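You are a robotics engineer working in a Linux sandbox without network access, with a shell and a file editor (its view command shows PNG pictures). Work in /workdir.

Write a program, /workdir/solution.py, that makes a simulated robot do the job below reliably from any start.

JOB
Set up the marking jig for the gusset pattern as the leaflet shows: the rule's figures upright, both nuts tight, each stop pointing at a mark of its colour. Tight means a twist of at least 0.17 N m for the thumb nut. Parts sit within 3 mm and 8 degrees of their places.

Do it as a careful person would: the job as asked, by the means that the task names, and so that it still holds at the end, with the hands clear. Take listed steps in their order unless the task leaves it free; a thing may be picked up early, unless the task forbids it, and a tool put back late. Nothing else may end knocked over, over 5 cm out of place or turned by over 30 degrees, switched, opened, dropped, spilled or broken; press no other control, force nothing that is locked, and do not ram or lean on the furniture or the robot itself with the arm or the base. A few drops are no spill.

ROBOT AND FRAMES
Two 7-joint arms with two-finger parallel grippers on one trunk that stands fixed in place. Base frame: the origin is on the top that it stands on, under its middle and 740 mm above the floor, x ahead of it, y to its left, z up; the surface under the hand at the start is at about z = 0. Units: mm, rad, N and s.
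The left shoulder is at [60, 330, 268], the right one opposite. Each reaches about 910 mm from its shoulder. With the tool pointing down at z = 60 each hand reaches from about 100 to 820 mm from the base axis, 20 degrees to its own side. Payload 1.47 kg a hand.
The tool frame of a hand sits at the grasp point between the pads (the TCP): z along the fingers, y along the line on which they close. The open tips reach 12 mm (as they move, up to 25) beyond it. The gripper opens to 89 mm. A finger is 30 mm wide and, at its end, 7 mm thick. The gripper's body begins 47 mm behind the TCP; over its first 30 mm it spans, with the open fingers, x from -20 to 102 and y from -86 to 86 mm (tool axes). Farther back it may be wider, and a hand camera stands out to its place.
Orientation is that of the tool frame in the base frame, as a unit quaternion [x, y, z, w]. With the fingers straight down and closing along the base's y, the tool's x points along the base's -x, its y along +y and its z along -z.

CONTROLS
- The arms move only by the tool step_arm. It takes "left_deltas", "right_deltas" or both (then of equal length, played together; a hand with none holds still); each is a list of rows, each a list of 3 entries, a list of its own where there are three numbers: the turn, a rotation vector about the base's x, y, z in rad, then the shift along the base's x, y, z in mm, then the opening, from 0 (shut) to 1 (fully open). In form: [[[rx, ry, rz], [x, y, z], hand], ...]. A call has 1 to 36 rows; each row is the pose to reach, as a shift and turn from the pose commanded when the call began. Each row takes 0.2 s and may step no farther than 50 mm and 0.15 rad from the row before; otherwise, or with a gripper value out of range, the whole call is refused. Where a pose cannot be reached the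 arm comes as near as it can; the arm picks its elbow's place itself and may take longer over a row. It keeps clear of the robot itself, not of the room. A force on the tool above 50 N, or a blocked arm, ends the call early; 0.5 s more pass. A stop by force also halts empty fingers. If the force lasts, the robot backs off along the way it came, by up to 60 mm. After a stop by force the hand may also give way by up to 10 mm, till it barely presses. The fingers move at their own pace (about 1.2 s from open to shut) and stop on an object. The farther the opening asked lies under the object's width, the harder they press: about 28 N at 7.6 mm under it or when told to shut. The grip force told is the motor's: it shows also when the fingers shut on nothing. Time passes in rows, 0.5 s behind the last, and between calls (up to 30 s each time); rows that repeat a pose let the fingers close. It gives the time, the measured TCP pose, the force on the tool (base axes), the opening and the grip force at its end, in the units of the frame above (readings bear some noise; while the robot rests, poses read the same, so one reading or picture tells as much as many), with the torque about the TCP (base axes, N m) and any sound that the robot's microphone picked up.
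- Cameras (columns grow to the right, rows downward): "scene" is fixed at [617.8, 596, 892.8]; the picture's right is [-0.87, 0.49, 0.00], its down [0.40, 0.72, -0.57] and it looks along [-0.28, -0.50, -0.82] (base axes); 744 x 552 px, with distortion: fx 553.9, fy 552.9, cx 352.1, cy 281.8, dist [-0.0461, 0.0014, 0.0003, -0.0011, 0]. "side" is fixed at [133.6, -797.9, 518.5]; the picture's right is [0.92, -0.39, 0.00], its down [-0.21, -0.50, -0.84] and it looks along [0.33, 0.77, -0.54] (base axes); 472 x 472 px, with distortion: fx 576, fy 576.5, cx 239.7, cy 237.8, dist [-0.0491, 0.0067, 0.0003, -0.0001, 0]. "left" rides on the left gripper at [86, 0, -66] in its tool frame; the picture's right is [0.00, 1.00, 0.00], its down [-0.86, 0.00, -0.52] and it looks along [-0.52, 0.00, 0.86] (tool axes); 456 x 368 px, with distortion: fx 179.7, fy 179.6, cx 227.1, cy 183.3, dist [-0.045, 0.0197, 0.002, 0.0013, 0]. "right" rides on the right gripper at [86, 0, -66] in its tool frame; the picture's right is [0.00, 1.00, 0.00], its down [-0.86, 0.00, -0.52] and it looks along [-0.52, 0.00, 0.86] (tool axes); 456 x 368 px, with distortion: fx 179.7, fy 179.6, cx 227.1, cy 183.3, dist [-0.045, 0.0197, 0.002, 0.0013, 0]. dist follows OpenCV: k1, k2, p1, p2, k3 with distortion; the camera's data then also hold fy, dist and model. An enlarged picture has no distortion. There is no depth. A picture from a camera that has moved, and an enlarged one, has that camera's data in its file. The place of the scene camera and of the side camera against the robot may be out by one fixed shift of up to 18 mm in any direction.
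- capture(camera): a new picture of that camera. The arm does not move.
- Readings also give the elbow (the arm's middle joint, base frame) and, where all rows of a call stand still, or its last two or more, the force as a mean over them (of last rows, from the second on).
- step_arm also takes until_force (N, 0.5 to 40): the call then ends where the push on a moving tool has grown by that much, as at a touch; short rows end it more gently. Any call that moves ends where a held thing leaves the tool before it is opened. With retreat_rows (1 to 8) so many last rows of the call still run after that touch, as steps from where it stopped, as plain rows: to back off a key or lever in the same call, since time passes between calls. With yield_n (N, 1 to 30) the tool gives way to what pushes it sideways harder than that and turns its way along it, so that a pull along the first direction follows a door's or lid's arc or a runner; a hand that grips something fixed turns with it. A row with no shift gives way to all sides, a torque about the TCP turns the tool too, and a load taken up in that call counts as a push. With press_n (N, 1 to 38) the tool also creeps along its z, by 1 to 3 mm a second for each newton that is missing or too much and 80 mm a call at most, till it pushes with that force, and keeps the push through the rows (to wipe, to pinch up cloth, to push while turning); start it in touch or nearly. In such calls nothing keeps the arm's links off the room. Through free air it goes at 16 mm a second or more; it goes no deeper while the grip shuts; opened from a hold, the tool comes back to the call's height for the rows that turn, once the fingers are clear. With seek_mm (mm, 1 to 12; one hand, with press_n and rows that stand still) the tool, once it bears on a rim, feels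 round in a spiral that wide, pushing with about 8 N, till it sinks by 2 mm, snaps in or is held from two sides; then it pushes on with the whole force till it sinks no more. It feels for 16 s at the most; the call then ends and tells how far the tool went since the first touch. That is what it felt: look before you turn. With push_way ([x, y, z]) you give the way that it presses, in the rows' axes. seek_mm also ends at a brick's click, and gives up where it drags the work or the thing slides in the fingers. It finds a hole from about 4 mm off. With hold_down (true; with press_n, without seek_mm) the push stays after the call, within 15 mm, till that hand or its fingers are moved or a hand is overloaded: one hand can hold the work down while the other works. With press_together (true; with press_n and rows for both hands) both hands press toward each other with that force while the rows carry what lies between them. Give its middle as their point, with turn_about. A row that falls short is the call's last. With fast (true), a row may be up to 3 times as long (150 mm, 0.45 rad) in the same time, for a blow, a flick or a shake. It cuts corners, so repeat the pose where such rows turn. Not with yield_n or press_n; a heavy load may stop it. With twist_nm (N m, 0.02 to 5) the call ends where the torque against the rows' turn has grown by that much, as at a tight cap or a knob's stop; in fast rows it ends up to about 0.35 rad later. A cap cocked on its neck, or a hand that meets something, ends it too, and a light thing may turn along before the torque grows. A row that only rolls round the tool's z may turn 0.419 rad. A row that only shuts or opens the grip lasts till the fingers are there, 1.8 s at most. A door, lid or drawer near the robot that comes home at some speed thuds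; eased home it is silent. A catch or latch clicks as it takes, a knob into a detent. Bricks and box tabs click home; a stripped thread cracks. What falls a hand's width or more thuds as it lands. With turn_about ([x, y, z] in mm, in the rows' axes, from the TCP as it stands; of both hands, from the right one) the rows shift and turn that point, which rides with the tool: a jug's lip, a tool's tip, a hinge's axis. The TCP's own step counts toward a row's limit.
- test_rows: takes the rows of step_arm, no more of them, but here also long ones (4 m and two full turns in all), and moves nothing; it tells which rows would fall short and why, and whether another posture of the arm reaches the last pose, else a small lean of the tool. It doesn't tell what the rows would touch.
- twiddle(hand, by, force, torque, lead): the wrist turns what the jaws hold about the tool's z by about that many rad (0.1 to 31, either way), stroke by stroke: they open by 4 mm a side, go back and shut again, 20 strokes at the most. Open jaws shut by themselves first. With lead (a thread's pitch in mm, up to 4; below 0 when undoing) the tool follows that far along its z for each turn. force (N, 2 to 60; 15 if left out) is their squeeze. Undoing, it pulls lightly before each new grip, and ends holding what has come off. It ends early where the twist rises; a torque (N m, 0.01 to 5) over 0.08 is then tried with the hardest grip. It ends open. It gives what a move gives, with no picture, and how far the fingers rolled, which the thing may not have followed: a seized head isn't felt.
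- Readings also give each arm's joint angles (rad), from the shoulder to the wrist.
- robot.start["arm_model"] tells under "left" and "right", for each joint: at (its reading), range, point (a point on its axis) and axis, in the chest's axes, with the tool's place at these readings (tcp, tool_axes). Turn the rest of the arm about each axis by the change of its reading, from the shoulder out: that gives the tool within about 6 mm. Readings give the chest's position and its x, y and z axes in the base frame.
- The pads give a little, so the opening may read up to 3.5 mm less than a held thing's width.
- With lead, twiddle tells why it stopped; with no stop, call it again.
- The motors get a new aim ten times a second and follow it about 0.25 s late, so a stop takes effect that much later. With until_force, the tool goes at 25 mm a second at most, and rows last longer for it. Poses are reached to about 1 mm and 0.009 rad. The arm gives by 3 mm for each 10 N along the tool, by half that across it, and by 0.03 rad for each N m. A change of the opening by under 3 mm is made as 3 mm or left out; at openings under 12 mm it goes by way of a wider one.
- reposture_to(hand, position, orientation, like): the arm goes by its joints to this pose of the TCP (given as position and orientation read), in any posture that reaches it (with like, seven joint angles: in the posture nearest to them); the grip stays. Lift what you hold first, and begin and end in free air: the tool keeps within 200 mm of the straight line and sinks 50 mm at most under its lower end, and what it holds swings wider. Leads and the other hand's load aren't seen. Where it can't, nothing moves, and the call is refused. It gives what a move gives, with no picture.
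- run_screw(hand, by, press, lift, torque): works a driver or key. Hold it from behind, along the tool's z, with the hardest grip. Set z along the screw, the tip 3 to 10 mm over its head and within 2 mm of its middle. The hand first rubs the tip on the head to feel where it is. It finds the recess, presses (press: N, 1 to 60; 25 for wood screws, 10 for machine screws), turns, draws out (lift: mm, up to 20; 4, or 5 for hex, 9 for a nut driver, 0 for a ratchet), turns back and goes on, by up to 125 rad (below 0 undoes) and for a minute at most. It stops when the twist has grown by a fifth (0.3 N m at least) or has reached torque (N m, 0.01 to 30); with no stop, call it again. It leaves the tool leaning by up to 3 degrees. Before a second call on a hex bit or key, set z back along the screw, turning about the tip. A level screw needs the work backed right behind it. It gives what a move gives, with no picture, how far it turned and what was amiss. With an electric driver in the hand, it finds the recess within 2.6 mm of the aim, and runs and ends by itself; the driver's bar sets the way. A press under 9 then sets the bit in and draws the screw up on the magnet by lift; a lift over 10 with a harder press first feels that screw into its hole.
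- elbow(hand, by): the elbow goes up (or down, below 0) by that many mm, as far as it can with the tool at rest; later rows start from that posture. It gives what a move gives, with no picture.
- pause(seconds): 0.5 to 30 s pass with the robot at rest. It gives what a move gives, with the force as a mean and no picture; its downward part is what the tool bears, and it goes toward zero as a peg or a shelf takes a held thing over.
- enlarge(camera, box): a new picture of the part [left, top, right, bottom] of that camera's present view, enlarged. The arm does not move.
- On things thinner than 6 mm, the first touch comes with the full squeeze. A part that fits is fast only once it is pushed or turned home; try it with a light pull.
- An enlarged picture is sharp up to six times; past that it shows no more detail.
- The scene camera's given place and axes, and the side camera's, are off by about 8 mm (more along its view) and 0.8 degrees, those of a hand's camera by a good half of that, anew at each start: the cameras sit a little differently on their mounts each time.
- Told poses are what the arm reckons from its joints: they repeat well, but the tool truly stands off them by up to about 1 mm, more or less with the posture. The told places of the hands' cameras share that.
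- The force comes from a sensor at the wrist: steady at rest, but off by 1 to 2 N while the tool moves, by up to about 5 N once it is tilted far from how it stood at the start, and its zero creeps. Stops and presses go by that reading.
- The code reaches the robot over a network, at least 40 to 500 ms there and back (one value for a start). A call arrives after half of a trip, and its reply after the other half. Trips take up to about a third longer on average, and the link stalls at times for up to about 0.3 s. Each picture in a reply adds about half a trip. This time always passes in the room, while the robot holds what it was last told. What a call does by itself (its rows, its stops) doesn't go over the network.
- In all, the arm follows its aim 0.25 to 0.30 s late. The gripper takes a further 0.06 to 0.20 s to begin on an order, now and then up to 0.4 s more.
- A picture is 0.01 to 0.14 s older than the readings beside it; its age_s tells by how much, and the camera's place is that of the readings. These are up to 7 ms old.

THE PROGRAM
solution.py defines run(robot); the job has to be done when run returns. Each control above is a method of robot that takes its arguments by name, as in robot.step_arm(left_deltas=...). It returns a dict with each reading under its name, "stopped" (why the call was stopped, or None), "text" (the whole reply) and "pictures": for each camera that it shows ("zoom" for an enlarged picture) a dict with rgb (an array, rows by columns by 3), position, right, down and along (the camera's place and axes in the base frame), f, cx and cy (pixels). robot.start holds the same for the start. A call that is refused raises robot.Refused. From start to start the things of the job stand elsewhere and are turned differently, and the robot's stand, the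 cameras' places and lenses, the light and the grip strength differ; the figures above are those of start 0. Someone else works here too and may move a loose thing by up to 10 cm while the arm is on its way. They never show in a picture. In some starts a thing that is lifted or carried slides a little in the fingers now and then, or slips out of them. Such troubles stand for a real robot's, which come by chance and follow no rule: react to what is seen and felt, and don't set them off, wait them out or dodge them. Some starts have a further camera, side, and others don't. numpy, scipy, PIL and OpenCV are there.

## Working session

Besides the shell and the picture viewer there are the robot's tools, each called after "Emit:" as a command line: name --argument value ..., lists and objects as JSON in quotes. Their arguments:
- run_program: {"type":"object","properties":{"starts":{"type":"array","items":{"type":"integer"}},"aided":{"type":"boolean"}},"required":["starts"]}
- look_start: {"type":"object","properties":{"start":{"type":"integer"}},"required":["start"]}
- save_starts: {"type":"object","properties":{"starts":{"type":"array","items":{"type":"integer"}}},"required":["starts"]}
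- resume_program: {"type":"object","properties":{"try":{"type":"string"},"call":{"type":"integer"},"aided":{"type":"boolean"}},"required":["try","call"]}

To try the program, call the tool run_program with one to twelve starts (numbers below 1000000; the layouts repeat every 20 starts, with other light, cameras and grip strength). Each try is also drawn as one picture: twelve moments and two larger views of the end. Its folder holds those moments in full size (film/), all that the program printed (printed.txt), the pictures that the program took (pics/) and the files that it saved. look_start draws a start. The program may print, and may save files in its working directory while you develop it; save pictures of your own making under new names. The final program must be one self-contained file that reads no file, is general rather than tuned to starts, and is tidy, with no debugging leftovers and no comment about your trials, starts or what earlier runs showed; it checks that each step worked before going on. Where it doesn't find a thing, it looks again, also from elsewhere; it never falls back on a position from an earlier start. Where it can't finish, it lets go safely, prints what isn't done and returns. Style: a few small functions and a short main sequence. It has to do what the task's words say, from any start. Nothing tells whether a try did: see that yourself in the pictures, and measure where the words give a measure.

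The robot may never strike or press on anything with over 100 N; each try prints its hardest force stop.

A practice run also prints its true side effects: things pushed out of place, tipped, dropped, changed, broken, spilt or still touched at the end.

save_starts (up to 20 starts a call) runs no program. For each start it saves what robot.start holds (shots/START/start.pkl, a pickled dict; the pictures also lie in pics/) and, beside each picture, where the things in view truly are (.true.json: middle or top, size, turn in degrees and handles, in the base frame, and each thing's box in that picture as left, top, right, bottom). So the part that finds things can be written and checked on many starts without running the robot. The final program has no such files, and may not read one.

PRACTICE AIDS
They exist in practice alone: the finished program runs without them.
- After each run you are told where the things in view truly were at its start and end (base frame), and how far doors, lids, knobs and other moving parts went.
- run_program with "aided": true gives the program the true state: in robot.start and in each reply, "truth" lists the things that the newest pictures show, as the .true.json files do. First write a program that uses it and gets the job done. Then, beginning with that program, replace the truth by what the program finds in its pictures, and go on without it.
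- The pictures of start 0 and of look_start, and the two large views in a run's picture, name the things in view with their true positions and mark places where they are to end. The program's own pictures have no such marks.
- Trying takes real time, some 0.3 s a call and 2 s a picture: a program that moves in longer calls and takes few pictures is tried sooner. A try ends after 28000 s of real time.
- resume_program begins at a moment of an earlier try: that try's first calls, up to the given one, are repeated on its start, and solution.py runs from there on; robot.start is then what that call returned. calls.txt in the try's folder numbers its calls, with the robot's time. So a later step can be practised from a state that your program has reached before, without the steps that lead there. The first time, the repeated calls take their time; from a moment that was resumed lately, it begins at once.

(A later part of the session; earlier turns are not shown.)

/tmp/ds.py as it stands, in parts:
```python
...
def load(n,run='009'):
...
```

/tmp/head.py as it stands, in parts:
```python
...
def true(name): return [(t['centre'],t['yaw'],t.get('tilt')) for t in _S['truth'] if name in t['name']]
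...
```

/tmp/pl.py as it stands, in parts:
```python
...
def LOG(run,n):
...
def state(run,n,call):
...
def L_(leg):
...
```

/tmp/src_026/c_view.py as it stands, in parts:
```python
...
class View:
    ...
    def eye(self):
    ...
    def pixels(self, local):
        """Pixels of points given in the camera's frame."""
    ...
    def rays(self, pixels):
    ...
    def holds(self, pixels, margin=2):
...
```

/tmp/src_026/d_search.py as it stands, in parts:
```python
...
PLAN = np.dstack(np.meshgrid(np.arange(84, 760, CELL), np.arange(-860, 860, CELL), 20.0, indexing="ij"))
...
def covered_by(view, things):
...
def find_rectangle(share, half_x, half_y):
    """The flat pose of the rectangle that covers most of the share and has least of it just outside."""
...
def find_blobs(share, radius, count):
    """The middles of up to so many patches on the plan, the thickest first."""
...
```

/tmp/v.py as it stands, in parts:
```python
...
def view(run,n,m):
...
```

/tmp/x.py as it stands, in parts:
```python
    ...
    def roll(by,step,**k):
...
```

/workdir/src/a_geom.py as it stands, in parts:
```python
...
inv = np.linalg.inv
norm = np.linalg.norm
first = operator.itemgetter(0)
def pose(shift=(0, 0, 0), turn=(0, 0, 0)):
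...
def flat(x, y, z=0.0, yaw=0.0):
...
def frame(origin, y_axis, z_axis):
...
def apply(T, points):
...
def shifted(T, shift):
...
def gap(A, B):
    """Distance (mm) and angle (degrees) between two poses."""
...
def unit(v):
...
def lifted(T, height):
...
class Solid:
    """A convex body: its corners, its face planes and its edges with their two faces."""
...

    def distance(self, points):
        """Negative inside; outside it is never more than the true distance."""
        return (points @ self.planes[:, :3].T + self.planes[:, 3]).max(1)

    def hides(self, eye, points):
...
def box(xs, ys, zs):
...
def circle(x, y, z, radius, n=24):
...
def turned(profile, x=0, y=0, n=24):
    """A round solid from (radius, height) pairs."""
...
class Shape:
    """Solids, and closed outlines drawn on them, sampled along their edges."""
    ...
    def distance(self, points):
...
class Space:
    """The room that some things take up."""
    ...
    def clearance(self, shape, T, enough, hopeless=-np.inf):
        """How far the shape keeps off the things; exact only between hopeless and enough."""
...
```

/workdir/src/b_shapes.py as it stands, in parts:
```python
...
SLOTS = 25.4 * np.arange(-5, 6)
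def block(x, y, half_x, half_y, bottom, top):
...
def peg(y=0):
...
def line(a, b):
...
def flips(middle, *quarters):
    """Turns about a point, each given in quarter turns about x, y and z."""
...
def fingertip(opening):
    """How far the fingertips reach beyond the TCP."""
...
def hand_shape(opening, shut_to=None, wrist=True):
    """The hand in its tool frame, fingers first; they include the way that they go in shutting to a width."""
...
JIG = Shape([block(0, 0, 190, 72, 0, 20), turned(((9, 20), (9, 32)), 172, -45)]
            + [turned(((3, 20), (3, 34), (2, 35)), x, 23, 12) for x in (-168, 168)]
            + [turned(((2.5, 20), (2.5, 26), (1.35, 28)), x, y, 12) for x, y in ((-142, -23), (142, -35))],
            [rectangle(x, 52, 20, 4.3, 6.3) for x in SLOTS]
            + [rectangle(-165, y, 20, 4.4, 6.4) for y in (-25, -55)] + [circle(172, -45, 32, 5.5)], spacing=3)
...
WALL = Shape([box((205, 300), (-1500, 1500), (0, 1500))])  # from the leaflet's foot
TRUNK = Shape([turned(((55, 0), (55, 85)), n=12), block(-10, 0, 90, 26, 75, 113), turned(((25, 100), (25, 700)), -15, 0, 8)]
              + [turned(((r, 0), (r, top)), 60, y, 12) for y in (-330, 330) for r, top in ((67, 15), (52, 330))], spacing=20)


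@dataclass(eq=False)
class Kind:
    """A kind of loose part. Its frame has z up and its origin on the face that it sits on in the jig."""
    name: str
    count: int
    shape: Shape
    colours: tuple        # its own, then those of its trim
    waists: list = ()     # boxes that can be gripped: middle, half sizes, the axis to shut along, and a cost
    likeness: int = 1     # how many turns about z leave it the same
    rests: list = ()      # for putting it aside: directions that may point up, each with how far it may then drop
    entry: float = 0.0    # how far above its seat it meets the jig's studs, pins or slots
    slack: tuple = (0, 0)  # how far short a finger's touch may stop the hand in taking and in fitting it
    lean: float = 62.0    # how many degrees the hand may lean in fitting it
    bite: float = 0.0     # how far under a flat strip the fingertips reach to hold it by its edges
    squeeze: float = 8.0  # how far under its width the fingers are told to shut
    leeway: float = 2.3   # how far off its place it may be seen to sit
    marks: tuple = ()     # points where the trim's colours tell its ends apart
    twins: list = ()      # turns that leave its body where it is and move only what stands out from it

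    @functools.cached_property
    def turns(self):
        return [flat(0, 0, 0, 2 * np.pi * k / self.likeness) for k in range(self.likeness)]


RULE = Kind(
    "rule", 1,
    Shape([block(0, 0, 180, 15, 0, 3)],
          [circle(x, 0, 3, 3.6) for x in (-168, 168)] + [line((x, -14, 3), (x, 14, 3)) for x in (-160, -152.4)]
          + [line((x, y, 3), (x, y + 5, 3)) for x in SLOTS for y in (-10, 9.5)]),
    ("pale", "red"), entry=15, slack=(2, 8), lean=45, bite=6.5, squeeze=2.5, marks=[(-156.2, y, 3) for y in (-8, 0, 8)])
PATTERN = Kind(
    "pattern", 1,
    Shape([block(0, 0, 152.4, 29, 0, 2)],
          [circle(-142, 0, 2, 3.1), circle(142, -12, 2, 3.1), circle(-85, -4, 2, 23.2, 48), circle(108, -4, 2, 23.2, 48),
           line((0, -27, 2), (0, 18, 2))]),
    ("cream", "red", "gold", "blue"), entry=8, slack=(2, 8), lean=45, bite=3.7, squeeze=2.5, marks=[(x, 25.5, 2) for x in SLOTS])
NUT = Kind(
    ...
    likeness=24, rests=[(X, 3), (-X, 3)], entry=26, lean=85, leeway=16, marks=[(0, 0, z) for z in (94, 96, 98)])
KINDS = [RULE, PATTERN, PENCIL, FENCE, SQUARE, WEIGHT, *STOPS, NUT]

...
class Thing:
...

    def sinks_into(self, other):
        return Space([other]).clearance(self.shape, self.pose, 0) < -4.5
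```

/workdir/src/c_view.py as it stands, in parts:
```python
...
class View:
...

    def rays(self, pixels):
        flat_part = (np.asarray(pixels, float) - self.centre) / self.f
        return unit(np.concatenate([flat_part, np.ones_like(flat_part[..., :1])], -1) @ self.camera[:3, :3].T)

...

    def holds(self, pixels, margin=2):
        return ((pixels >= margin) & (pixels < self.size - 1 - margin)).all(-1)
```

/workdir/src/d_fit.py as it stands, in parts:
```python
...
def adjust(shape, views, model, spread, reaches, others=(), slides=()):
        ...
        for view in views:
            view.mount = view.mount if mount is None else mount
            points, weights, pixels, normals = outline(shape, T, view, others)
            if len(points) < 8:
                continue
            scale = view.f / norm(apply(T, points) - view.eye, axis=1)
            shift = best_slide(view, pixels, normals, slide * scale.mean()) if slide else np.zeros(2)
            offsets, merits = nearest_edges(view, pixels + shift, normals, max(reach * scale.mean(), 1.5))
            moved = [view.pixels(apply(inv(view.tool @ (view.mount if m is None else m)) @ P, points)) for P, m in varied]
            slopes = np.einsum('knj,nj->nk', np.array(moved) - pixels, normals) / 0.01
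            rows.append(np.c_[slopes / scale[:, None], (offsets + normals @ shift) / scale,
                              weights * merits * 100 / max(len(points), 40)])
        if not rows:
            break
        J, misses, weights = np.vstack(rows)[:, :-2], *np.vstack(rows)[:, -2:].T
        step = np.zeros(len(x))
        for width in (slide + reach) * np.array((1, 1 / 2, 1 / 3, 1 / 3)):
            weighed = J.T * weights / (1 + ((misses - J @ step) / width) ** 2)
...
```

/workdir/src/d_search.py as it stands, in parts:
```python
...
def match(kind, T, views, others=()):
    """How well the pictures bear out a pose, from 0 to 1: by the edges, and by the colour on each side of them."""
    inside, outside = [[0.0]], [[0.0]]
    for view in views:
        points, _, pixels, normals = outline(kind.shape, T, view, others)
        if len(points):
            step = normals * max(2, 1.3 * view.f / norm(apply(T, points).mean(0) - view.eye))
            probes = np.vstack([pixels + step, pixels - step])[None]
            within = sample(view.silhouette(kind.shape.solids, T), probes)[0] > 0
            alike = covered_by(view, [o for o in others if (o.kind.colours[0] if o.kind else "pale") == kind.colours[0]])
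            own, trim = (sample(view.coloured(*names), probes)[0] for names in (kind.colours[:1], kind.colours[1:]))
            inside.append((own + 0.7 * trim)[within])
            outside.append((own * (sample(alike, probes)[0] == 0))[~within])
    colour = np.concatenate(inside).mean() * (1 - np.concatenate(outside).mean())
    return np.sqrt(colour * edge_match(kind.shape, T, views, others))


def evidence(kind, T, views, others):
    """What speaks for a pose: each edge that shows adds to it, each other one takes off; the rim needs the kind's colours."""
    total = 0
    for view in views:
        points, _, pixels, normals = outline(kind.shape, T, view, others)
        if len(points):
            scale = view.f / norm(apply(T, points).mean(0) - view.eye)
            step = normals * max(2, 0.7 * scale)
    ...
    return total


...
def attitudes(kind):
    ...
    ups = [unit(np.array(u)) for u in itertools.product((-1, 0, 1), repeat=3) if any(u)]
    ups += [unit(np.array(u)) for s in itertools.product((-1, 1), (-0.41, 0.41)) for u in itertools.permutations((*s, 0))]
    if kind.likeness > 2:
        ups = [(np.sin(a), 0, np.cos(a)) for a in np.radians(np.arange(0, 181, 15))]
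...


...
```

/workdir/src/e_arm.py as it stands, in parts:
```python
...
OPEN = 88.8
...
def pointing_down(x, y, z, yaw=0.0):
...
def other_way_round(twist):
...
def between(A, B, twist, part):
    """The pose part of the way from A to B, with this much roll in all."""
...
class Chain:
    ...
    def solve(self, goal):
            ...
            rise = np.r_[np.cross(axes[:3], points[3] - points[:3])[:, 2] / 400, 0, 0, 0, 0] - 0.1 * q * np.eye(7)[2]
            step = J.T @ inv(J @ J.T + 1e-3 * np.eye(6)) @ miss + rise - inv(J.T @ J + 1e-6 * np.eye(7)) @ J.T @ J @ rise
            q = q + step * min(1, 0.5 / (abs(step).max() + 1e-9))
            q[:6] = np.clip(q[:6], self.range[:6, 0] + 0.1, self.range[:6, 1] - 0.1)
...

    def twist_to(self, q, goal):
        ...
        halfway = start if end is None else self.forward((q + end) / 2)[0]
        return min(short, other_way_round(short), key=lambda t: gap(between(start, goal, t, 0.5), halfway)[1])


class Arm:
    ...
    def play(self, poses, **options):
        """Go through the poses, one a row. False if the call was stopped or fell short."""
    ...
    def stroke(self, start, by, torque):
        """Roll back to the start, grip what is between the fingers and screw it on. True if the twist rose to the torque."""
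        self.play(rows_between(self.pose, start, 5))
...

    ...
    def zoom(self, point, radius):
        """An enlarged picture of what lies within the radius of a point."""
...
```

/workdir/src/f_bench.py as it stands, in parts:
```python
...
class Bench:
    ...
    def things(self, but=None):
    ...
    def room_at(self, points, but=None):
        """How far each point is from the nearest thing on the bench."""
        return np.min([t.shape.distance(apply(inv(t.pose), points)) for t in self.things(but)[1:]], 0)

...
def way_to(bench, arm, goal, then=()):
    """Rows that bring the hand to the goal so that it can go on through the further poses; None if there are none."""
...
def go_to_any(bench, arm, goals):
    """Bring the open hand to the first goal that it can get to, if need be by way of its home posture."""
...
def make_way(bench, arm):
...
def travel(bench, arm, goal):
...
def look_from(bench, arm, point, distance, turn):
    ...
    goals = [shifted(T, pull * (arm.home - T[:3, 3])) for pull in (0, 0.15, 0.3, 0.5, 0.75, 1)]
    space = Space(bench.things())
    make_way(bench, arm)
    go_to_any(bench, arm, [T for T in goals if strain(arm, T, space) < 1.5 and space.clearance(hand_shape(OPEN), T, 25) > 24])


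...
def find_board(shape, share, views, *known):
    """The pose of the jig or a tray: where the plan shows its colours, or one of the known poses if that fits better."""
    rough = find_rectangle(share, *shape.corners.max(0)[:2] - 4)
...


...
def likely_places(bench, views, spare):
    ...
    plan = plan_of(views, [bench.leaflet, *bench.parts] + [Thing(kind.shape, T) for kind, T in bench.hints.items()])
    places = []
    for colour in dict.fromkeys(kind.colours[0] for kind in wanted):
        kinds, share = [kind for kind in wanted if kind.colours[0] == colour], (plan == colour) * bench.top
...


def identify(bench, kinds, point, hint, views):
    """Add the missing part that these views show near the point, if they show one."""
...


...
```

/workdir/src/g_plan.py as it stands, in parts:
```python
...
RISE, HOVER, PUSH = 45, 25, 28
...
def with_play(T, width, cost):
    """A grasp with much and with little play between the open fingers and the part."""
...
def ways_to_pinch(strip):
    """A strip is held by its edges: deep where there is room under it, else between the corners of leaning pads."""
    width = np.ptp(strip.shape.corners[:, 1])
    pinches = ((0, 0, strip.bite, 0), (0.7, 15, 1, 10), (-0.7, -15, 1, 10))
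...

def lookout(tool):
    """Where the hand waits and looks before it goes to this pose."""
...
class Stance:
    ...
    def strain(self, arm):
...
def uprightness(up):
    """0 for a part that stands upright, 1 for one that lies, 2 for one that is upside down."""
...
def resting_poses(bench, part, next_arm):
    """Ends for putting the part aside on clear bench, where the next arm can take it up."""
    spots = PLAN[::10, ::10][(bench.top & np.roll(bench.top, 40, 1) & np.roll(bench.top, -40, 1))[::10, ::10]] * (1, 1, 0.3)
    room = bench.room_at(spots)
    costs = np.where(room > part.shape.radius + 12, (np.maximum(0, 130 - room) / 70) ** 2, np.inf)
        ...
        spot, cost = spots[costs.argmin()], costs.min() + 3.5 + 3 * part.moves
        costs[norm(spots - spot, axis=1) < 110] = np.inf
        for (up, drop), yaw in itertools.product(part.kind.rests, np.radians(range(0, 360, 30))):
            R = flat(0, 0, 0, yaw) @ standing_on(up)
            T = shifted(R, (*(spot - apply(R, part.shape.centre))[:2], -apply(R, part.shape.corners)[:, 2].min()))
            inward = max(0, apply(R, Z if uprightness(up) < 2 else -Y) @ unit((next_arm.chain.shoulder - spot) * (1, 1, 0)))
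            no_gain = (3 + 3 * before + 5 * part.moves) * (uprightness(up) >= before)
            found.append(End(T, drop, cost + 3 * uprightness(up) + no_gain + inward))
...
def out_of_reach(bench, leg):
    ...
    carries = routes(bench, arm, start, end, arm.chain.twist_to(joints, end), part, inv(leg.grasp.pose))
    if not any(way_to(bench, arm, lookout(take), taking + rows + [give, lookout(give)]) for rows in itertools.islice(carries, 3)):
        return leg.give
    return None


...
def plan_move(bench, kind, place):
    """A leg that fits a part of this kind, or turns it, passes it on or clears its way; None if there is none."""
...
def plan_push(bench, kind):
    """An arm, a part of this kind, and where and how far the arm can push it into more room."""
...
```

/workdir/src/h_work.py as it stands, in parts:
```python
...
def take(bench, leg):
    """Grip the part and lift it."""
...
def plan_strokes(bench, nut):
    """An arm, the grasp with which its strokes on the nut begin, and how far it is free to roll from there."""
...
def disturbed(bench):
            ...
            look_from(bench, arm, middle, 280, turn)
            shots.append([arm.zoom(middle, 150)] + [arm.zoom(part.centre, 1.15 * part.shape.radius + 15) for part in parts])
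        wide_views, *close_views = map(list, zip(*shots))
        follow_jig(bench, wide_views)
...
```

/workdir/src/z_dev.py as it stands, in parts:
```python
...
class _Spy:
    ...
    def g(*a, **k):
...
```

```bash
cd /workdir; export OMP_NUM_THREADS=1 OPENBLAS_NUM_THREADS=1; cat > /tmp/e1.py <<'E'
import sys; sys.path.insert(0,'/tmp'); from sub import sub
s=open('/workdir/src/c_view.py').read()
a,b=s.index('    def rays(self'),s.index('    def holds(')
open('/workdir/src/c_view.py','w').write(s[:a]+s[b:])
s=open('/workdir/src/b_shapes.py').read()
a,b=s.index('TRUNK = Shape'),s.index('KINDS = [')
s=s[:a]+'''TRUNK = Shape([turned(((55, 0), (55, 85)), n=12), block(-10, 0, 90, 26, 75, 113),
               turned(((25, 100), (25, 700)), -15, 0, 8)]
              + [turned(((r, 0), (r, top)), 60, y, 12) for y in (-330, 330) for r, top in ((67, 15), (52, 330))],
              spacing=20)


@dataclass(eq=False)
class Kind:
    """A kind of loose part. Its frame has z up and its origin on the face that it sits on in the jig."""
    name: str
    count: int
    shape: Shape
    colours: tuple         # its own, then those of its trim
    waists: list = ()      # boxes that can be gripped: middle, half sizes, the axis to shut along, and a cost
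    likeness: int = 1      # how many turns about z leave it the same
    rests: list = ()       # for putting it aside: directions that may point up, each with how far it may then drop
    entry: float = 0.0     # how far above its seat it meets the jig's studs, pins or slots
    slack: tuple = (0, 0)  # how far short a finger's touch may stop the hand in taking and in fitting it
    lean: float = 62.0     # how many degrees the hand may lean in fitting it
    bite: float = 0.0      # how far under a flat strip the fingertips reach to hold it by its edges
    squeeze: float = 8.0   # how far under its width the fingers are told to shut
    leeway: float = 2.3    # how far off its place it may be seen to sit
    marks: tuple = ()      # points where the trim's colours tell its ends apart
    twins: list = ()       # turns that leave its body where it is and move only what stands out from it

    @functools.cached_property
    def turns(self):
        return [flat(0, 0, 0, 2 * np.pi * k / self.likeness) for k in range(self.likeness)]


RULE = Kind(
    "rule", 1,
    Shape([block(0, 0, 180, 15, 0, 3)],
          [circle(x, 0, 3, 3.6) for x in (-168, 168)] + [line((x, -14, 3), (x, 14, 3)) for x in (-160, -152.4)]
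          + [line((x, y, 3), (x, y + 5, 3)) for x in SLOTS for y in (-10, 9.5)]),
    colours=("pale", "red"), marks=[(-156.2, y, 3) for y in (-8, 0, 8)],
    entry=15, slack=(2, 8), lean=45, bite=6.5, squeeze=2.5)
PATTERN = Kind(
    "pattern", 1,
    Shape([block(0, 0, 152.4, 29, 0, 2)],
          [circle(-142, 0, 2, 3.1), circle(142, -12, 2, 3.1), line((0, -27, 2), (0, 18, 2))]
          + [circle(x, -4, 2, 23.2, 48) for x in (-85, 108)]),
    colours=("cream", "red", "gold", "blue"), marks=[(x, 25.5, 2) for x in SLOTS],
    entry=8, slack=(2, 8), lean=45, bite=3.7, squeeze=2.5)
NUT = Kind(
    "nut", 2,
    Shape([turned(((11.3, 3.8), (12, 4.5), (12, 13.2), (11.3, 13.9))), turned(((7.3, 0), (7.3, 5)))],
          [circle(0, 0, 13.9, 3.5)], downward=[circle(0, 0, 0, 3.5)]),
    colours=("gold", "cream", "pale"), likeness=24, twins=flips((0, 0, 8.85), 2 * X),
    waists=[((0, 0, 8.9), (3, 12, 4.4), 1, 0), ((0, 0, 6.95), (5, 5, 6.95), 2, 1)],
    rests=[(up, 5.5) for up in (Z, X, -X)], entry=6, lean=1, leeway=4.8)
FENCE = Kind(
    "fence", 1, Shape([block(0, 0, 10.75, 27.75, 0.2, 17.9), peg(-15), peg(15)]),
    colours=("dark", "pale"), likeness=2, twins=flips((0, 0, 9.05), Y, 2 * Y, -Y),
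    waists=[((0, 0, 9), (10.75, 16, 8.8), 0, 0), ((0, 0, 9), (10.75, 27.75, 8.8), 1, 0.3),
            ((7.6, 0, 9), (3.1, 16, 8.85), 2, 1)],
    rests=[(Z, 0), (X, 4), (-X, 4), (-Z, 0)], entry=12)
STOP = Shape([block(0, 0, 7.8, 9.75, 0.3, 19.8), peg(),
              Solid([(x, y, z) for z in (4.8, 9) for x, y in ((-5.9, -9.6), (5.9, -9.6), (0, -18.8))])])
STOPS = [Kind(
    f"{name} stop", count, STOP,
    colours=(colour,), twins=flips((0, 0, 10.05), X, 2 * X, -X, 2 * Y, 2 * Z, 2 * unit(Y + Z), 2 * unit(Y - Z)),
    waists=[((0, 0, 10), (7.8, 9.75, 9.75), 0, 0), ((0, 0, 14.7), (7.8, 9.75, 5.1), 1, 0),
            ((0, 0, 3.9), (3, 4.5, 15.9), 2, 1), ((0, -4.5, 6.9), (0.5, 14.25, 0.5), 1, 2)],
    rests=[(Z, 0), (X, 4), (-X, 4), (-Y, 4), (-Z, 0)], entry=12)
    for name, colour, count in (("red", "red", 3), ("yellow", "gold", 2), ("blue", "blue", 2))]
SQUARE = Kind(
    "try square", 1,
    Shape([box((-33.5, 37.9), (12.1, 25.3), (0.5, 18.7)), box((-38, 38), (10.6, 27), (0, 1)),
           box((-38, -21.6), (-27.3, 12), (0, 1))], [circle(x, 18.6, 18.7, 2.7, 12) for x in (-20, 24)]),
    colours=("brown", "table", "dark", "gold"), twins=flips((2.2, 18.7, 0), 2 * Z),
    waists=[((0, 18.7, 11), (14, 6.6, 7.7), 1, 0), ((2.2, 18.7, 11), (35.7, 6.6, 7.7), 0, 1.5)], rests=[(Z, 0)])
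WEIGHT = Kind(
    "weight", 2,
    Shape([turned(((20.6, 0), (20.6, 14.3), (7, 15.3))), turned(((6.8, 14), (6.8, 26))),
           turned(((9.6, 25), (9.6, 35.3), (8.6, 36.3)))]),
    colours=("gold", "cream", "pale"), likeness=24,
    waists=[((0, 0, 30), (3, 9.6, 5.5), 1, 0), ((0, 0, 8), (4, 20.6, 6.3), 1, 0.3)], rests=[(Z, 0)])
PENCIL = Kind(
    "pencil", 1, Shape([turned(((3.9, 0), (3.9, 90), (0.3, 108)), n=12)]),
    colours=("green", "wood", "dark"), marks=[(0, 0, z) for z in (94, 96, 98)], likeness=24,
    waists=[((0, 0, 70), (3, 3.7, 14), 1, 0)], rests=[(X, 3), (-X, 3)], entry=26, lean=85, leeway=16)
'''+s[b:]
open('/workdir/src/b_shapes.py','w').write(s)
sub('d_fit.py','''            moved = [view.pixels(apply(inv(view.tool @ (view.mount if m is None else m)) @ P, points)) for P, m in varied]
''','''            moved = [view.pixels(apply(inv(view.camera if m is None else view.tool @ m) @ P, points))
                     for P, m in varied]
''')
sub('d_search.py','''    inside, outside = [[0.0]], [[0.0]]
''','''    inside, outside = [[0.0]], [[0.0]]
    same_colour = [other for other in others if (other.kind.colours[0] if other.kind else "pale") == kind.colours[0]]
''')
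sub('d_search.py','''covered_by(view, [o for o in others if (o.kind.colours[0] if o.kind else "pale") == kind.colours[0]])''','covered_by(view, same_colour)')
sub('d_search.py','''"""What speaks for a pose: each edge that shows adds to it, each other one takes off; the rim needs the kind's colours."""''','''"""What speaks for a pose: edges that show add to it and others take off; the rim needs the kind's colours."""''')
sub('d_search.py','''    ups += [unit(np.array(u)) for s in itertools.product((-1, 1), (-0.41, 0.41)) for u in itertools.permutations((*s, 0))]
''','''    slants = itertools.product((-1, 1), (-0.41, 0.41), (0,))
    ups += [unit(np.array(u)) for slant in slants for u in itertools.permutations(slant)]
''')
sub('e_arm.py','''            step = J.T @ inv(J @ J.T + 1e-3 * np.eye(6)) @ miss + rise - inv(J.T @ J + 1e-6 * np.eye(7)) @ J.T @ J @ rise
''','''            swing = rise - inv(J.T @ J + 1e-6 * np.eye(7)) @ J.T @ J @ rise
            step = J.T @ inv(J @ J.T + 1e-3 * np.eye(6)) @ miss + swing
''')
sub('e_arm.py','"""Roll back to the start, grip what is between the fingers and screw it on. True if the twist rose to the torque."""','"""Roll back to the start, grip and screw on. True if the twist rose to the torque."""')
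sub('e_arm.py','''        return min(short, other_way_round(short), key=lambda t: gap(between(start, goal, t, 0.5), halfway)[1])''','''        return min(short, other_way_round(short), key=lambda twist: gap(between(start, goal, twist, 0.5), halfway)[1])''')
sub('f_bench.py','''    space = Space(bench.things())
    make_way(bench, arm)
    go_to_any(bench, arm, [T for T in goals if strain(arm, T, space) < 1.5 and space.clearance(hand_shape(OPEN), T, 25) > 24])
''','''    space, hand = Space(bench.things()), hand_shape(OPEN)
    make_way(bench, arm)
    go_to_any(bench, arm, [T for T in goals if strain(arm, T, space) < 1.5 and space.clearance(hand, T, 25) > 24])
''')
sub('f_bench.py','"""The pose of the jig or a tray: where the plan shows its colours, or one of the known poses if that fits better."""','"""The pose of the jig or a tray: where the plan shows its colours, or a known pose if that fits better."""')
s=open('/workdir/src/f_bench.py').read()
a,b=s.index('    places = []\n    for colour in dict'),s.index('def identify')
s=s[:a]+'''    on_jig = Space([bench.jig]).holds(PLAN, 8)
    places = []
    for colour in dict.fromkeys(kind.colours[0] for kind in wanted):
        kinds, share = [kind for kind in wanted if kind.colours[0] == colour], (plan == colour) * bench.top
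        if kinds[0] in (RULE, PATTERN):
            T = lifted(find_rectangle(share & ~(on_jig & (colour == "pale")), *kinds[0].shape.corners.max(0)[:2]), 15)
            places.append((kinds, T[:3, 3], T))
        else:
            points = find_blobs(share, min(kind.shape.radius for kind in kinds), len(kinds) + spare)
            places += [(list(dict.fromkeys(kinds)), point, None) for point in points]
    return places


'''+s[b:]
s=s.replace("on_jig = Space([bench.jig]).holds(PLAN, 8)","on_jig = bench.jig.distance(PLAN) < 8")
s=s.replace("np.min([t.shape.distance(apply(inv(t.pose), points)) for t in self.things(but)[1:]], 0)","np.min([thing.distance(points) for thing in self.things(but)[1:]], 0)")
open('/workdir/src/f_bench.py','w').write(s)
sub('b_shapes.py','''    def sinks_into(''','''    def distance(self, points):
        return self.shape.distance(apply(inv(self.pose), points))

    def sinks_into(''')
sub('a_geom.py','return (points @ self.planes[:, :3].T + self.planes[:, 3]).max(1)','return (points @ self.planes[:, :3].T + self.planes[:, 3]).max(-1)')
s=open('/workdir/src/g_plan.py').read()
a,b=s.index('    width = np.ptp(strip'),s.index('def lookout')
s=s[:a]+'''    width, ways = np.ptp(strip.shape.corners[:, 1]), []
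    pinches = ((0, 0, strip.bite, 0), (0.7, 15, 1, 10), (-0.7, -15, 1, 10))
    for yaw, (lean, side, depth, cost) in itertools.product((0, np.pi), pinches):
        T = pointing_down(0, 0, -depth, yaw) @ pose(turn=(0, lean, 0)) @ pose((side, 0, -fingertip(width)))
        ways.append(with_play(T, width, cost))
    return ways


def grasps_on(waist, angle, sign):
    """The grasps that come at a waist from one side and cover enough of it with their pads, the firmest first."""
    middle, half, axis, cost = waist
    closing, u, v = np.roll(np.eye(3), -axis, 0)
    face = middle + np.array(list(itertools.product(np.linspace(-0.9, 0.9, 10), repeat=2))) @ (u, v) * half
    width, z = 2 * half[axis], np.cos(angle) * u + np.sin(angle) * v
    tip, extent, grasps = fingertip(width), abs(z) @ half, []
    depths = np.arange(max(extent + 2, 6), 5.3 - extent, -max(1.5, extent / 7))
    for depth, side in itertools.product(depths, (0, -6, 6, -12, 12)):
        T = frame(middle + z * (depth - tip), sign * closing, z) @ pose((side, 0, 0))
        local = apply(inv(T), face)
        cover = np.mean((abs(local[:, 0]) < 15) & (abs(local[:, 2] - tip + 21) < 19))
        if cover > 0.2:
            grasps += with_play(T, width, cost + 2.5 * (1 - cover) ** 2 + 0.02 * abs(side) + 0.01 * (extent - depth))
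    return sorted(grasps, key=lambda grasp: grasp.cost)


@functools.cache
def ways_to_hold(kind):
    """For each direction from which the fingers can take the kind, its grasps."""
    ways = ways_to_pinch(kind) if kind.bite else []
    for waist in kind.waists:
        signs = (1, -1) if kind.likeness == 1 or waist[2] == 2 else (1,)
        ways += [grasps_on(waist, angle, sign) for angle in np.radians(range(0, 360, 10)) for sign in signs]
    return [way for way in ways if way]


'''+s[b:]
open('/workdir/src/g_plan.py','w').write(s)
sub('g_plan.py','''    spots = PLAN[::10, ::10][(bench.top & np.roll(bench.top, 40, 1) & np.roll(bench.top, -40, 1))[::10, ::10]] * (1, 1, 0.3)
''','''    well_inside = bench.top & np.roll(bench.top, 40, 1) & np.roll(bench.top, -40, 1)
    spots = PLAN[::10, ::10][well_inside[::10, ::10]] * (1, 1, 0.3)
''')
sub('g_plan.py','''            inward = max(0, apply(R, Z if uprightness(up) < 2 else -Y) @ unit((next_arm.chain.shoulder - spot) * (1, 1, 0)))
''','''            inward = max(0, apply(R, Z if uprightness(up) < 2 else -Y) @ toward_arm)
''')
sub('g_plan.py','''        costs[norm(spots - spot, axis=1) < 110] = np.inf
''','''        costs[norm(spots - spot, axis=1) < 110] = np.inf
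        toward_arm = unit((next_arm.chain.shoulder - spot) * (1, 1, 0))
''')
sub('g_plan.py','''    if not any(way_to(bench, arm, lookout(take), taking + rows + [give, lookout(give)]) for rows in itertools.islice(carries, 3)):
        return leg.give
    return None
''','''    for rows in itertools.islice(carries, 3):
        if way_to(bench, arm, lookout(take), taking + rows + [give, lookout(give)]):
            return None
    return leg.give
''')
sub('h_work.py','''            shots.append([arm.zoom(middle, 150)] + [arm.zoom(part.centre, 1.15 * part.shape.radius + 15) for part in parts])
''','''            shots.append([arm.zoom(middle, 150)] + [arm.zoom(p.centre, 1.15 * p.shape.radius + 15) for p in parts])
''')
import glob,re
for f in sorted(glob.glob('/workdir/src/[a-h]*.py')):
    s=open(f).read().strip('\n')+'\n\n\n'
    open(f,'w').write(s)
E
python /tmp/e1.py; awk 'length>120 {print FILENAME":"FNR": "$0}' src/[a-h]*.py; grep -c "" src/*.py
cat /tmp/pl.py - > /tmp/rs.py <<'E'
# random-layout planner simulation: rs.py seed count
STARTS={0:('026',40),1:('026',41),2:('026',42),3:('026',43),4:('026',44),5:('023',25),6:('023',26),7:('023',None),8:('023',28),9:('023',29),10:('026',50),11:('026',51),12:('023',32),13:('026',53),14:('026',54),15:('026',55),16:('023',36),17:('023',37),18:('023',38),19:('026',59)}
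def first_state(k):
    run,n=STARTS[k]; c=[e[1] for e in LOG(run,n) if e[0]=='state'][0]; return state(run,n,c)
def free(b,t,margin):
    others=[o for o in b.things(t)[1:]]
    return Space(others).clearance(t.shape,lifted(t.pose,3),margin)>=margin-1e-6
def shuffle(b,rng):
    for _ in range(200):
        old=b.jig.pose; b.jig.pose=flat(*(old[:2,3]+rng.uniform(-30,30,2)),0,rng.uniform(0,2*np.pi))
        if free(b,b.jig,15) and apply(b.jig.pose,JIG.corners)[:,0].min()>75: break
        b.jig.pose=old
    for p in b.parts:
        if p.kind in (RULE,PATTERN,PENCIL) or not free(b,p,0.1): continue
        for _ in range(50):
            old=p.pose; c=p.centre; p.pose=pose(c+(*rng.uniform(-20,20,2),0))@flat(0,0,0,rng.uniform(0,7))@pose(-c)@old
            if free(b,p,0.1) and Space(b.things(p)).clearance(p.shape,lifted(p.pose,-3),1)<0: break
            p.pose=old
def sim(b):
    jobs=[(RULE,flat(0,23,20)),(NUT,flat(-168,23,29)),(NUT,flat(168,23,29)),(FENCE,flat(-165,-40,20)),(PATTERN,flat(0,-23,20))]
    jobs+=[(k,flat(25.4*(i-6),52,20)) for k,ii in zip(STOPS,((1,4,7),(2,9),(6,11))) for i in ii]
    jobs+=[(SQUARE,flat(38,-20.2,22)),(WEIGHT,flat(-85,-27,22)),(WEIGHT,flat(108,-27,22)),(PENCIL,flat(172,-45,6))]
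    legs=0; bad=0
    for kind,place in jobs:
        out=[]; ok=False
        for it in range(8):
            t=time.time()
            try:
                leg=plan_move(b,kind,place)
                if not leg:
                    arm,part,start,shift=plan_push(b,kind); out.append(f'PUSH {kind.name} {P(part.pose)} {shift.round()}'); part.pose=shifted(part.pose,0.9*shift); continue
                part=leg.take.part; g=leg.grasp; legs+=1; out.append(L_(leg)+f' {time.time()-t:.0f}s')
                arm=leg.arm; arm.asked=g.opening
                travel(b,arm,lookout(leg.take.pose@g.pose)); arm.play([leg.take.pose@g.pose,lifted(leg.take.pose@g.pose,RISE)])
                arm.part,arm.hold=part,inv(g.pose)
                travel(b,arm,lifted(leg.give.pose@g.pose,part.kind.entry+HOVER)); arm.play([leg.give.pose@g.pose,lookout(leg.give.pose@g.pose)])
                arm.part=None
                part.pose=leg.give.pose; part.moves+=1
                if leg.give.place is not None:
                    part.place=place
                    if kind is NUT:
                        r=plan_strokes(b,part); part.place=lifted(place,-6); part.pose=b.jig.pose@part.place
                        if r[2]<1: print('   sweep',round(r[2],2))
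                    ok=True; break
            except Trouble as e: out.append(f'XX {kind.name} {e}'); break
        if not ok or len(out)>4 or any('PUSH' in o for o in out): print('\n'.join('   '+o for o in out),'' if ok else 'FAILED'); bad+=not ok
        for a in b.arms: a.part=None
    print('  legs',legs,'bad',bad,flush=True)
if __name__=='__main__':
    for seed in range(int(sys.argv[1]),int(sys.argv[2])):
        k=seed%20
        if STARTS[k][1] is None: continue
        b=first_state(k); 
        if seed>=20: shuffle(b,np.random.default_rng(seed))
        print('== seed',seed,P(b.jig.pose),flush=True); t=time.time(); sim(b)
E
(nice python /tmp/rs.py 20 40 > /tmp/rs_a.txt 2>&1 &) ; (nice python /tmp/rs.py 40 60 > /tmp/rs_b.txt 2>&1 &); sleep 420; cat /tmp/rs_a.txt /tmp/rs_b.txt | cut -c1-200
```

```text
src/a_geom.py:206
src/b_shapes.py:171
src/c_view.py:81
src/d_fit.py:115
src/d_search.py:238
src/e_arm.py:227
src/f_bench.py:312
src/g_plan.py:272
src/h_work.py:339
src/z_dev.py:86
== seed 20 [376.9  50.    0. ] yaw-110 up0
  legs 17 bad 0
== seed 21 [353.   29.4   0. ] yaw-104 up0
  legs 17 bad 0
== seed 22 [325.  129.5   0. ] yaw32 up0
  legs 21 bad 0
== seed 23 [340.4 271.2   0. ] yaw168 up0
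   nut left from [516.7 426.8  12.3] yaw67 up90 w24.0/35 gc1.5 lean30>60 str 0.0 1.9 tight 1.7 0.0 REST [264. 100.   0.] yaw30 up0 7s
   nut right from [264. 100.   0.] yaw165 up0 w24.0/35 gc-0.0 lean0>0 str 0.1 0.1 tight 0.3 0.0 REST [ 404. -280.    0.] yaw120 up0 2s
   nut right from [ 404. -280.    0.] yaw120 up0 w24.0/35 gc-0.0 lean0>0 str 0.0 0.0 tight 0.3 0.0 REST [264. 100.   0.] yaw180 up0 1s
   nut right from [264. 100.   0.] yaw-60 up0 w24.0/35 gc-0.0 lean0>0 str 0.0 0.0 tight 0.3 0.0 REST [ 404. -280.    0.] yaw120 up0 1s
   nut right from [ 404. -280.    0.] yaw120 up0 w24.0/35 gc-0.0 lean0>0 str 0.0 0.0 tight 0.3 0.0 REST [264. 100.   0.] yaw180 up0 1s
   nut right from [264. 100.   0.] yaw180 up0 w24.0/35 gc-0.0 lean0>0 str 0.0 0.0 tight 0.3 0.0 REST [ 404. -280.    0.] yaw120 up0 1s
   nut right from [ 404. -280.    0.] yaw120 up0 w24.0/35 gc-0.0 lean0>0 str 0.0 0.0 tight 0.3 0.0 REST [264. 100.   0.] yaw180 up0 1s
   nut right from [264. 100.   0.] yaw180 up0 w24.0/35 gc-0.0 lean0>0 str 0.0 0.0 tight 0.3 0.0 REST [ 404. -280.    0.] yaw120 up0 1s FAILED
   PUSH red stop [ 509.1 -187.     8.1] yaw-76 up90 [28.  0.  0.]
   red stop right from [ 534.3 -187.     8.1] yaw-76 up90 w19.5/30 gc0.7 lean0>0 str 0.0 0.0 tight 0.4 0.0 REST [280.1 104.5   7.8] yaw0 up90 4s
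   red stop right from [280.1 104.5   7.8] yaw0 up90 w19.5/30 gc1.9 lean50>40 str 0.0 0.3 tight 0.3 0.0 REST [386.3 103.9  12. ] yaw-30 up0 9s
   red stop right from [386.3 103.9  12. ] yaw-30 up0 w19.5/30 gc0.4 lean0>0 str 0.0 0.0 tight 0.3 0.0 SEAT [304.8 225.6  20. ] yaw168 up0 1s 
  legs 28 bad 1
== seed 24 [306.5  14.6   0. ] yaw-153 up0
  legs 19 bad 0
== seed 25 [379.4  -9.7   0. ] yaw78 up0
  legs 19 bad 0
== seed 26 [327.4  20.4   0. ] yaw24 up0
  legs 17 bad 0
== seed 28 [349.7  92.1   0. ] yaw-84 up0
== seed 40 [387.5  28.    0. ] yaw97 up0
  legs 18 bad 0
== seed 41 [363.4  39.1   0. ] yaw45 up0
  legs 18 bad 0
== seed 42 [349.4 143.9   0. ] yaw-51 up0
  legs 21 bad 0
== seed 43 [349.2 244.8   0. ] yaw152 up0
   nut left from [525.8 427.   12.3] yaw-37 up90 w24.0/35 gc1.1 lean40>50 str 0.5 1.7 tight 0.9 0.6 REST [264. 100.   0.] yaw30 up0 3s
   nut right from [264. 100.   0.] yaw165 up0 w24.0/35 gc-0.0 lean0>0 str 0.1 0.1 tight 0.3 0.0 REST [ 404. -280.    0.] yaw120 up0 2s
   nut right from [ 404. -280.    0.] yaw120 up0 w24.0/35 gc-0.0 lean0>0 str 0.0 0.0 tight 0.3 0.0 REST [264. 100.   0.] yaw180 up0 1s
   nut right from [264. 100.   0.] yaw-60 up0 w24.0/35 gc-0.0 lean0>0 str 0.0 0.0 tight 0.3 0.0 REST [ 404. -280.    0.] yaw120 up0 1s
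   nut right from [ 404. -280.    0.] yaw120 up0 w24.0/35 gc-0.0 lean0>0 str 0.0 0.0 tight 0.3 0.0 REST [264. 100.   0.] yaw180 up0 1s
   nut right from [264. 100.   0.] yaw180 up0 w24.0/35 gc-0.0 lean0>0 str 0.0 0.0 tight 0.3 0.0 REST [ 404. -280.    0.] yaw120 up0 1s
   nut right from [ 404. -280.    0.] yaw120 up0 w24.0/35 gc-0.0 lean0>0 str 0.0 0.0 tight 0.3 0.0 REST [264. 100.   0.] yaw180 up0 1s
   nut right from [264. 100.   0.] yaw180 up0 w24.0/35 gc-0.0 lean0>0 str 0.0 0.0 tight 0.3 0.0 REST [ 404. -280.    0.] yaw120 up0 1s FAILED
   PUSH red stop [430.6 -58.5  15.2] yaw-41 up90 [-7. 27.  0.]
   red stop right from [424.1 -34.1  15.2] yaw-41 up90 w19.5/26 gc2.3 lean40>50 str 0.1 0.5 tight 2.0 0.0 REST [266.3 103.9  12. ] yaw-30 up0 7s
   red stop right from [266.3 103.9  12. ] yaw-30 up0 w19.5/30 gc0.4 lean0>0 str 0.0 0.0 tight 0.3 0.0 SEAT [302.3 210.9  20. ] yaw152 up0 1s 
  legs 28 bad 1
== seed 44 [294.    5.8   0. ] yaw146 up0
  legs 20 bad 0
== seed 45 [404.2  22.    0. ] yaw-85 up0
```

```bash
cd /workdir; grep -E "LEG nut|STROKES|test|PLACED nut" runs/026_start43/dev.txt | sed -E 's/ +/ /g; s/\[ /[/g' | cut -c1-210 | head -30; python - <<'E'
import json,glob,numpy as np
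for n in range(20):
    t=json.load(open(glob.glob(f'/workdir/shots/{n}/pics/*scene.true.json')[0]))
    t=t if isinstance(t,list) else t.get('things',t)
    j=[x for x in t if 'jig' in x['name']][0]
    c=np.array(j['centre'][:2]); y=np.radians(j['yaw']); R=np.array([[np.cos(y),-np.sin(y)],[np.sin(y),np.cos(y)]])
    st=[c+R@(s*168,23) for s in(-1,1)]
    print(n,c,j['yaw'],[s.round() for s in st],[round(min(np.linalg.norm(s-(60,330)),np.linalg.norm(s-(60,-330)))) for s in st],[round(np.linalg.norm(s)) for s in st])
E
```

```text
[163 256] LEG nut left from [405.2 461. 13.5] yaw133.0 up0.0 w24.0/35 gc-0.0 lean0>0 str 0.0 0.1 tight 0.3 0.0 REST [284. 80. 0.] yaw150.0 up0.0 1.9s
[190 299] test right 20 row 18, 19, 20 (row 18: the arm would meet the robot's body; short by 16.0 mm and 0.122 rad; another posture of the arm reaches th
[191 299] test right 20 row 18, 19, 20 (row 18: the arm would meet the robot's body; short by 16.0 mm and 0.122 rad; another posture of the arm reaches th
[192 299] test right 21 row 19, 20, 21 (row 19: the arm would meet the robot's body; short by 16.0 mm and 0.122 rad; another posture of the arm reaches th
[193 299] test right 20 row 18, 19, 20 (row 18: the arm would meet the robot's body; short by 16.0 mm and 0.122 rad; another posture of the arm reaches th
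[194 299] test right 21 row 19, 20, 21 (row 19: the arm would meet the other arm; short by 12.0 mm and 0.087 rad; another posture of the arm reaches the l
[195 299] test right 20 row 18, 19, 20 (row 18: the arm would meet the other arm; short by 12.0 mm and 0.087 rad; another posture of the arm reaches the l
[196 299] test right 21 row 19, 20, 21 (row 19: the arm would meet the other arm; short by 12.0 mm and 0.087 rad; another posture of the arm reaches the l
[197 299] test right 21 row 19, 20, 21 (row 19: the arm would meet the other arm; short by 12.0 mm and 0.087 rad; another posture of the arm reaches the l
[198 299] test right 24 row 22, 23, 24 (row 22: the arm would meet the robot's body; short by 10.0 mm and 0.017 rad; another posture of the arm reaches th
[199 299] test right 23 row 21, 22, 23 (row 21: the arm would meet the robot's body; short by 10.0 mm and 0.017 rad; another posture of the arm reaches th
[200 299] test right 24 row 22, 23, 24 (row 22: the arm would meet the robot's body; short by 10.0 mm and 0.017 rad; another posture of the arm reaches th
[201 299] test right 24 row 22, 23, 24 (row 22: the arm would meet the robot's body; short by 10.0 mm and 0.017 rad; another posture of the arm reaches th
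[203 299] LEG nut right from [284.3 79.4 0. ] yaw165.1 up1.7 w24.0/35 gc0.1 lean2>0 str 0.1 0.1 tight 0.3 0.0 SEAT [193.4 273.8 29.1] yaw-162.5 up0.1 1.0s
[224 331] PLACED nut off 1.1
[225 331] test right 29 row 19 (row 19: the arm would meet the robot's body; short by 42.0 mm and 0.0 rad; another posture of the arm reaches the last pos
[226 331] test right 19 row 13, 14 (row 13: the arm would meet the other arm; short by 19.0 mm and 0.035 rad; another posture of the arm reaches the last 
[227 331] test right 22 row 16, 17 (row 16: the arm would meet the other arm; short by 19.0 mm and 0.035 rad; another posture of the arm reaches the last 
[228 331] test right 31 row 18, 19, 20, 21 (row 18: the arm would meet the other arm; short by 13.0 mm and 0.035 rad; another posture of the arm reaches t
[229 331] STROKES right 2.62
[296 592] LEG nut left from [499.4 430.5 12.3] yaw127.9 up90.0 w24.0/35 gc-0.0 lean0>0 str 0.1 0.1 tight 0.3 0.0 REST [327.5 106. 12. ] yaw60.0 up90.0 2.2s
[317 623] LEG nut left from [327.7 105.9 11.9] yaw-79.1 up88.8 w24.0/35 gc1.0 lean59>30 str 1.7 0.0 tight 0.3 0.2 REST [264. 60. 0.] yaw180.0 up0.0 5.4s
[342 667] LEG nut left from [265.9 59.8 -0.7] yaw135.0 up0.4 w24.0/35 gc0.1 lean0>0 str 0.1 0.0 tight 0.3 0.0 SEAT [530.7 287.1 29.6] yaw92.4 up0.0 0.6s
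[363 697] PLACED nut off 0.5
[364 697] STROKES left 2.62
[484 1018] test right 24 row 22, 23, 24 (row 22: the arm would meet the other arm; short by 6.0 mm and 0.052 rad; no clear posture reaches the last pose fr
[485 1018] test right 24 row 22, 23, 24 (row 22: the arm would meet the other arm; short by 6.0 mm and 0.052 rad; no clear posture reaches the last pose fr
[486 1018] test right 25 row 23, 24, 25 (row 23: the arm would meet the other arm; short by 6.0 mm and 0.052 rad; no clear posture reaches the last pose fr
[487 1018] test right 26 row 24, 25, 26 (row 24: the arm would meet the other arm; short by 6.0 mm and 0.052 rad; no clear posture reaches the last pose fr
[488 1018] test right 25 row 23, 24, 25 (row 23: the arm would meet the other arm; short by 5.0 mm and 0.017 rad; no clear posture reaches the last pose fr
0 [400.  20.] -90.0 [array([423., 188.]), array([ 423., -148.])] [390, 406] [463, 448]
1 [336.  23.] 24.0 [array([173., -24.]), array([480., 112.])] [326, 473] [175, 493]
2 [332. 148.] 155.0 [array([475.,  56.]), array([170., 198.])] [497, 172] [478, 261]
3 [363. 258.] 2.0 [array([194., 275.]), array([530., 287.])] [145, 472] [337, 603]
4 [316.  20.] -96.0 [array([356., 185.]), array([ 321., -149.])] [330, 318] [401, 354]
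5 [400.  20.] -90.0 [array([423., 188.]), array([ 423., -148.])] [390, 406] [463, 448]
6 [328.  36.] -157.0 [array([492.,  80.]), array([182., -51.])] [499, 305] [498, 189]
7 [ 329. -157.] 169.0 [array([ 490., -212.]), array([ 160., -148.])] [446, 208] [533, 217]
8 [329.  70.] -120.0 [array([433., 204.]), array([265., -87.])] [394, 318] [479, 279]
9 [333.  16.] 33.0 [array([180., -56.]), array([461., 127.])] [299, 450] [188, 478]
10 [277. 141.] 166.0 [array([434.,  78.]), array([108., 159.])] [451, 177] [441, 193]
11 [267.  89.] 41.0 [array([125.,  -4.]), array([379., 217.])] [333, 338] [125, 436]
12 [316.  57.] 180.0 [array([484.,  34.]), array([148.,  34.])] [517, 309] [485, 152]
13 [300. 170.] -90.0 [array([323., 338.]), array([323.,   2.])] [263, 420] [468, 323]
14 [334. 176.] 175.0 [array([499., 138.]), array([165., 168.])] [479, 193] [518, 235]
15 [350.  70.] -90.0 [array([373., 238.]), array([373., -98.])] [326, 390] [442, 386]
16 [400. 170.] -90.0 [array([423., 338.]), array([423.,   2.])] [363, 489] [541, 423]
17 [340. 130.] 141.0 [array([456.,   6.]), array([195., 218.])] [511, 175] [456, 292]
18 [361.  89.] -177.0 [array([530.,  75.]), array([194.,  57.])] [535, 304] [535, 203]
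19 [362. 119.] 54.0 [array([245.,  -3.]), array([442., 268.])] [375, 387] [245, 517]
```

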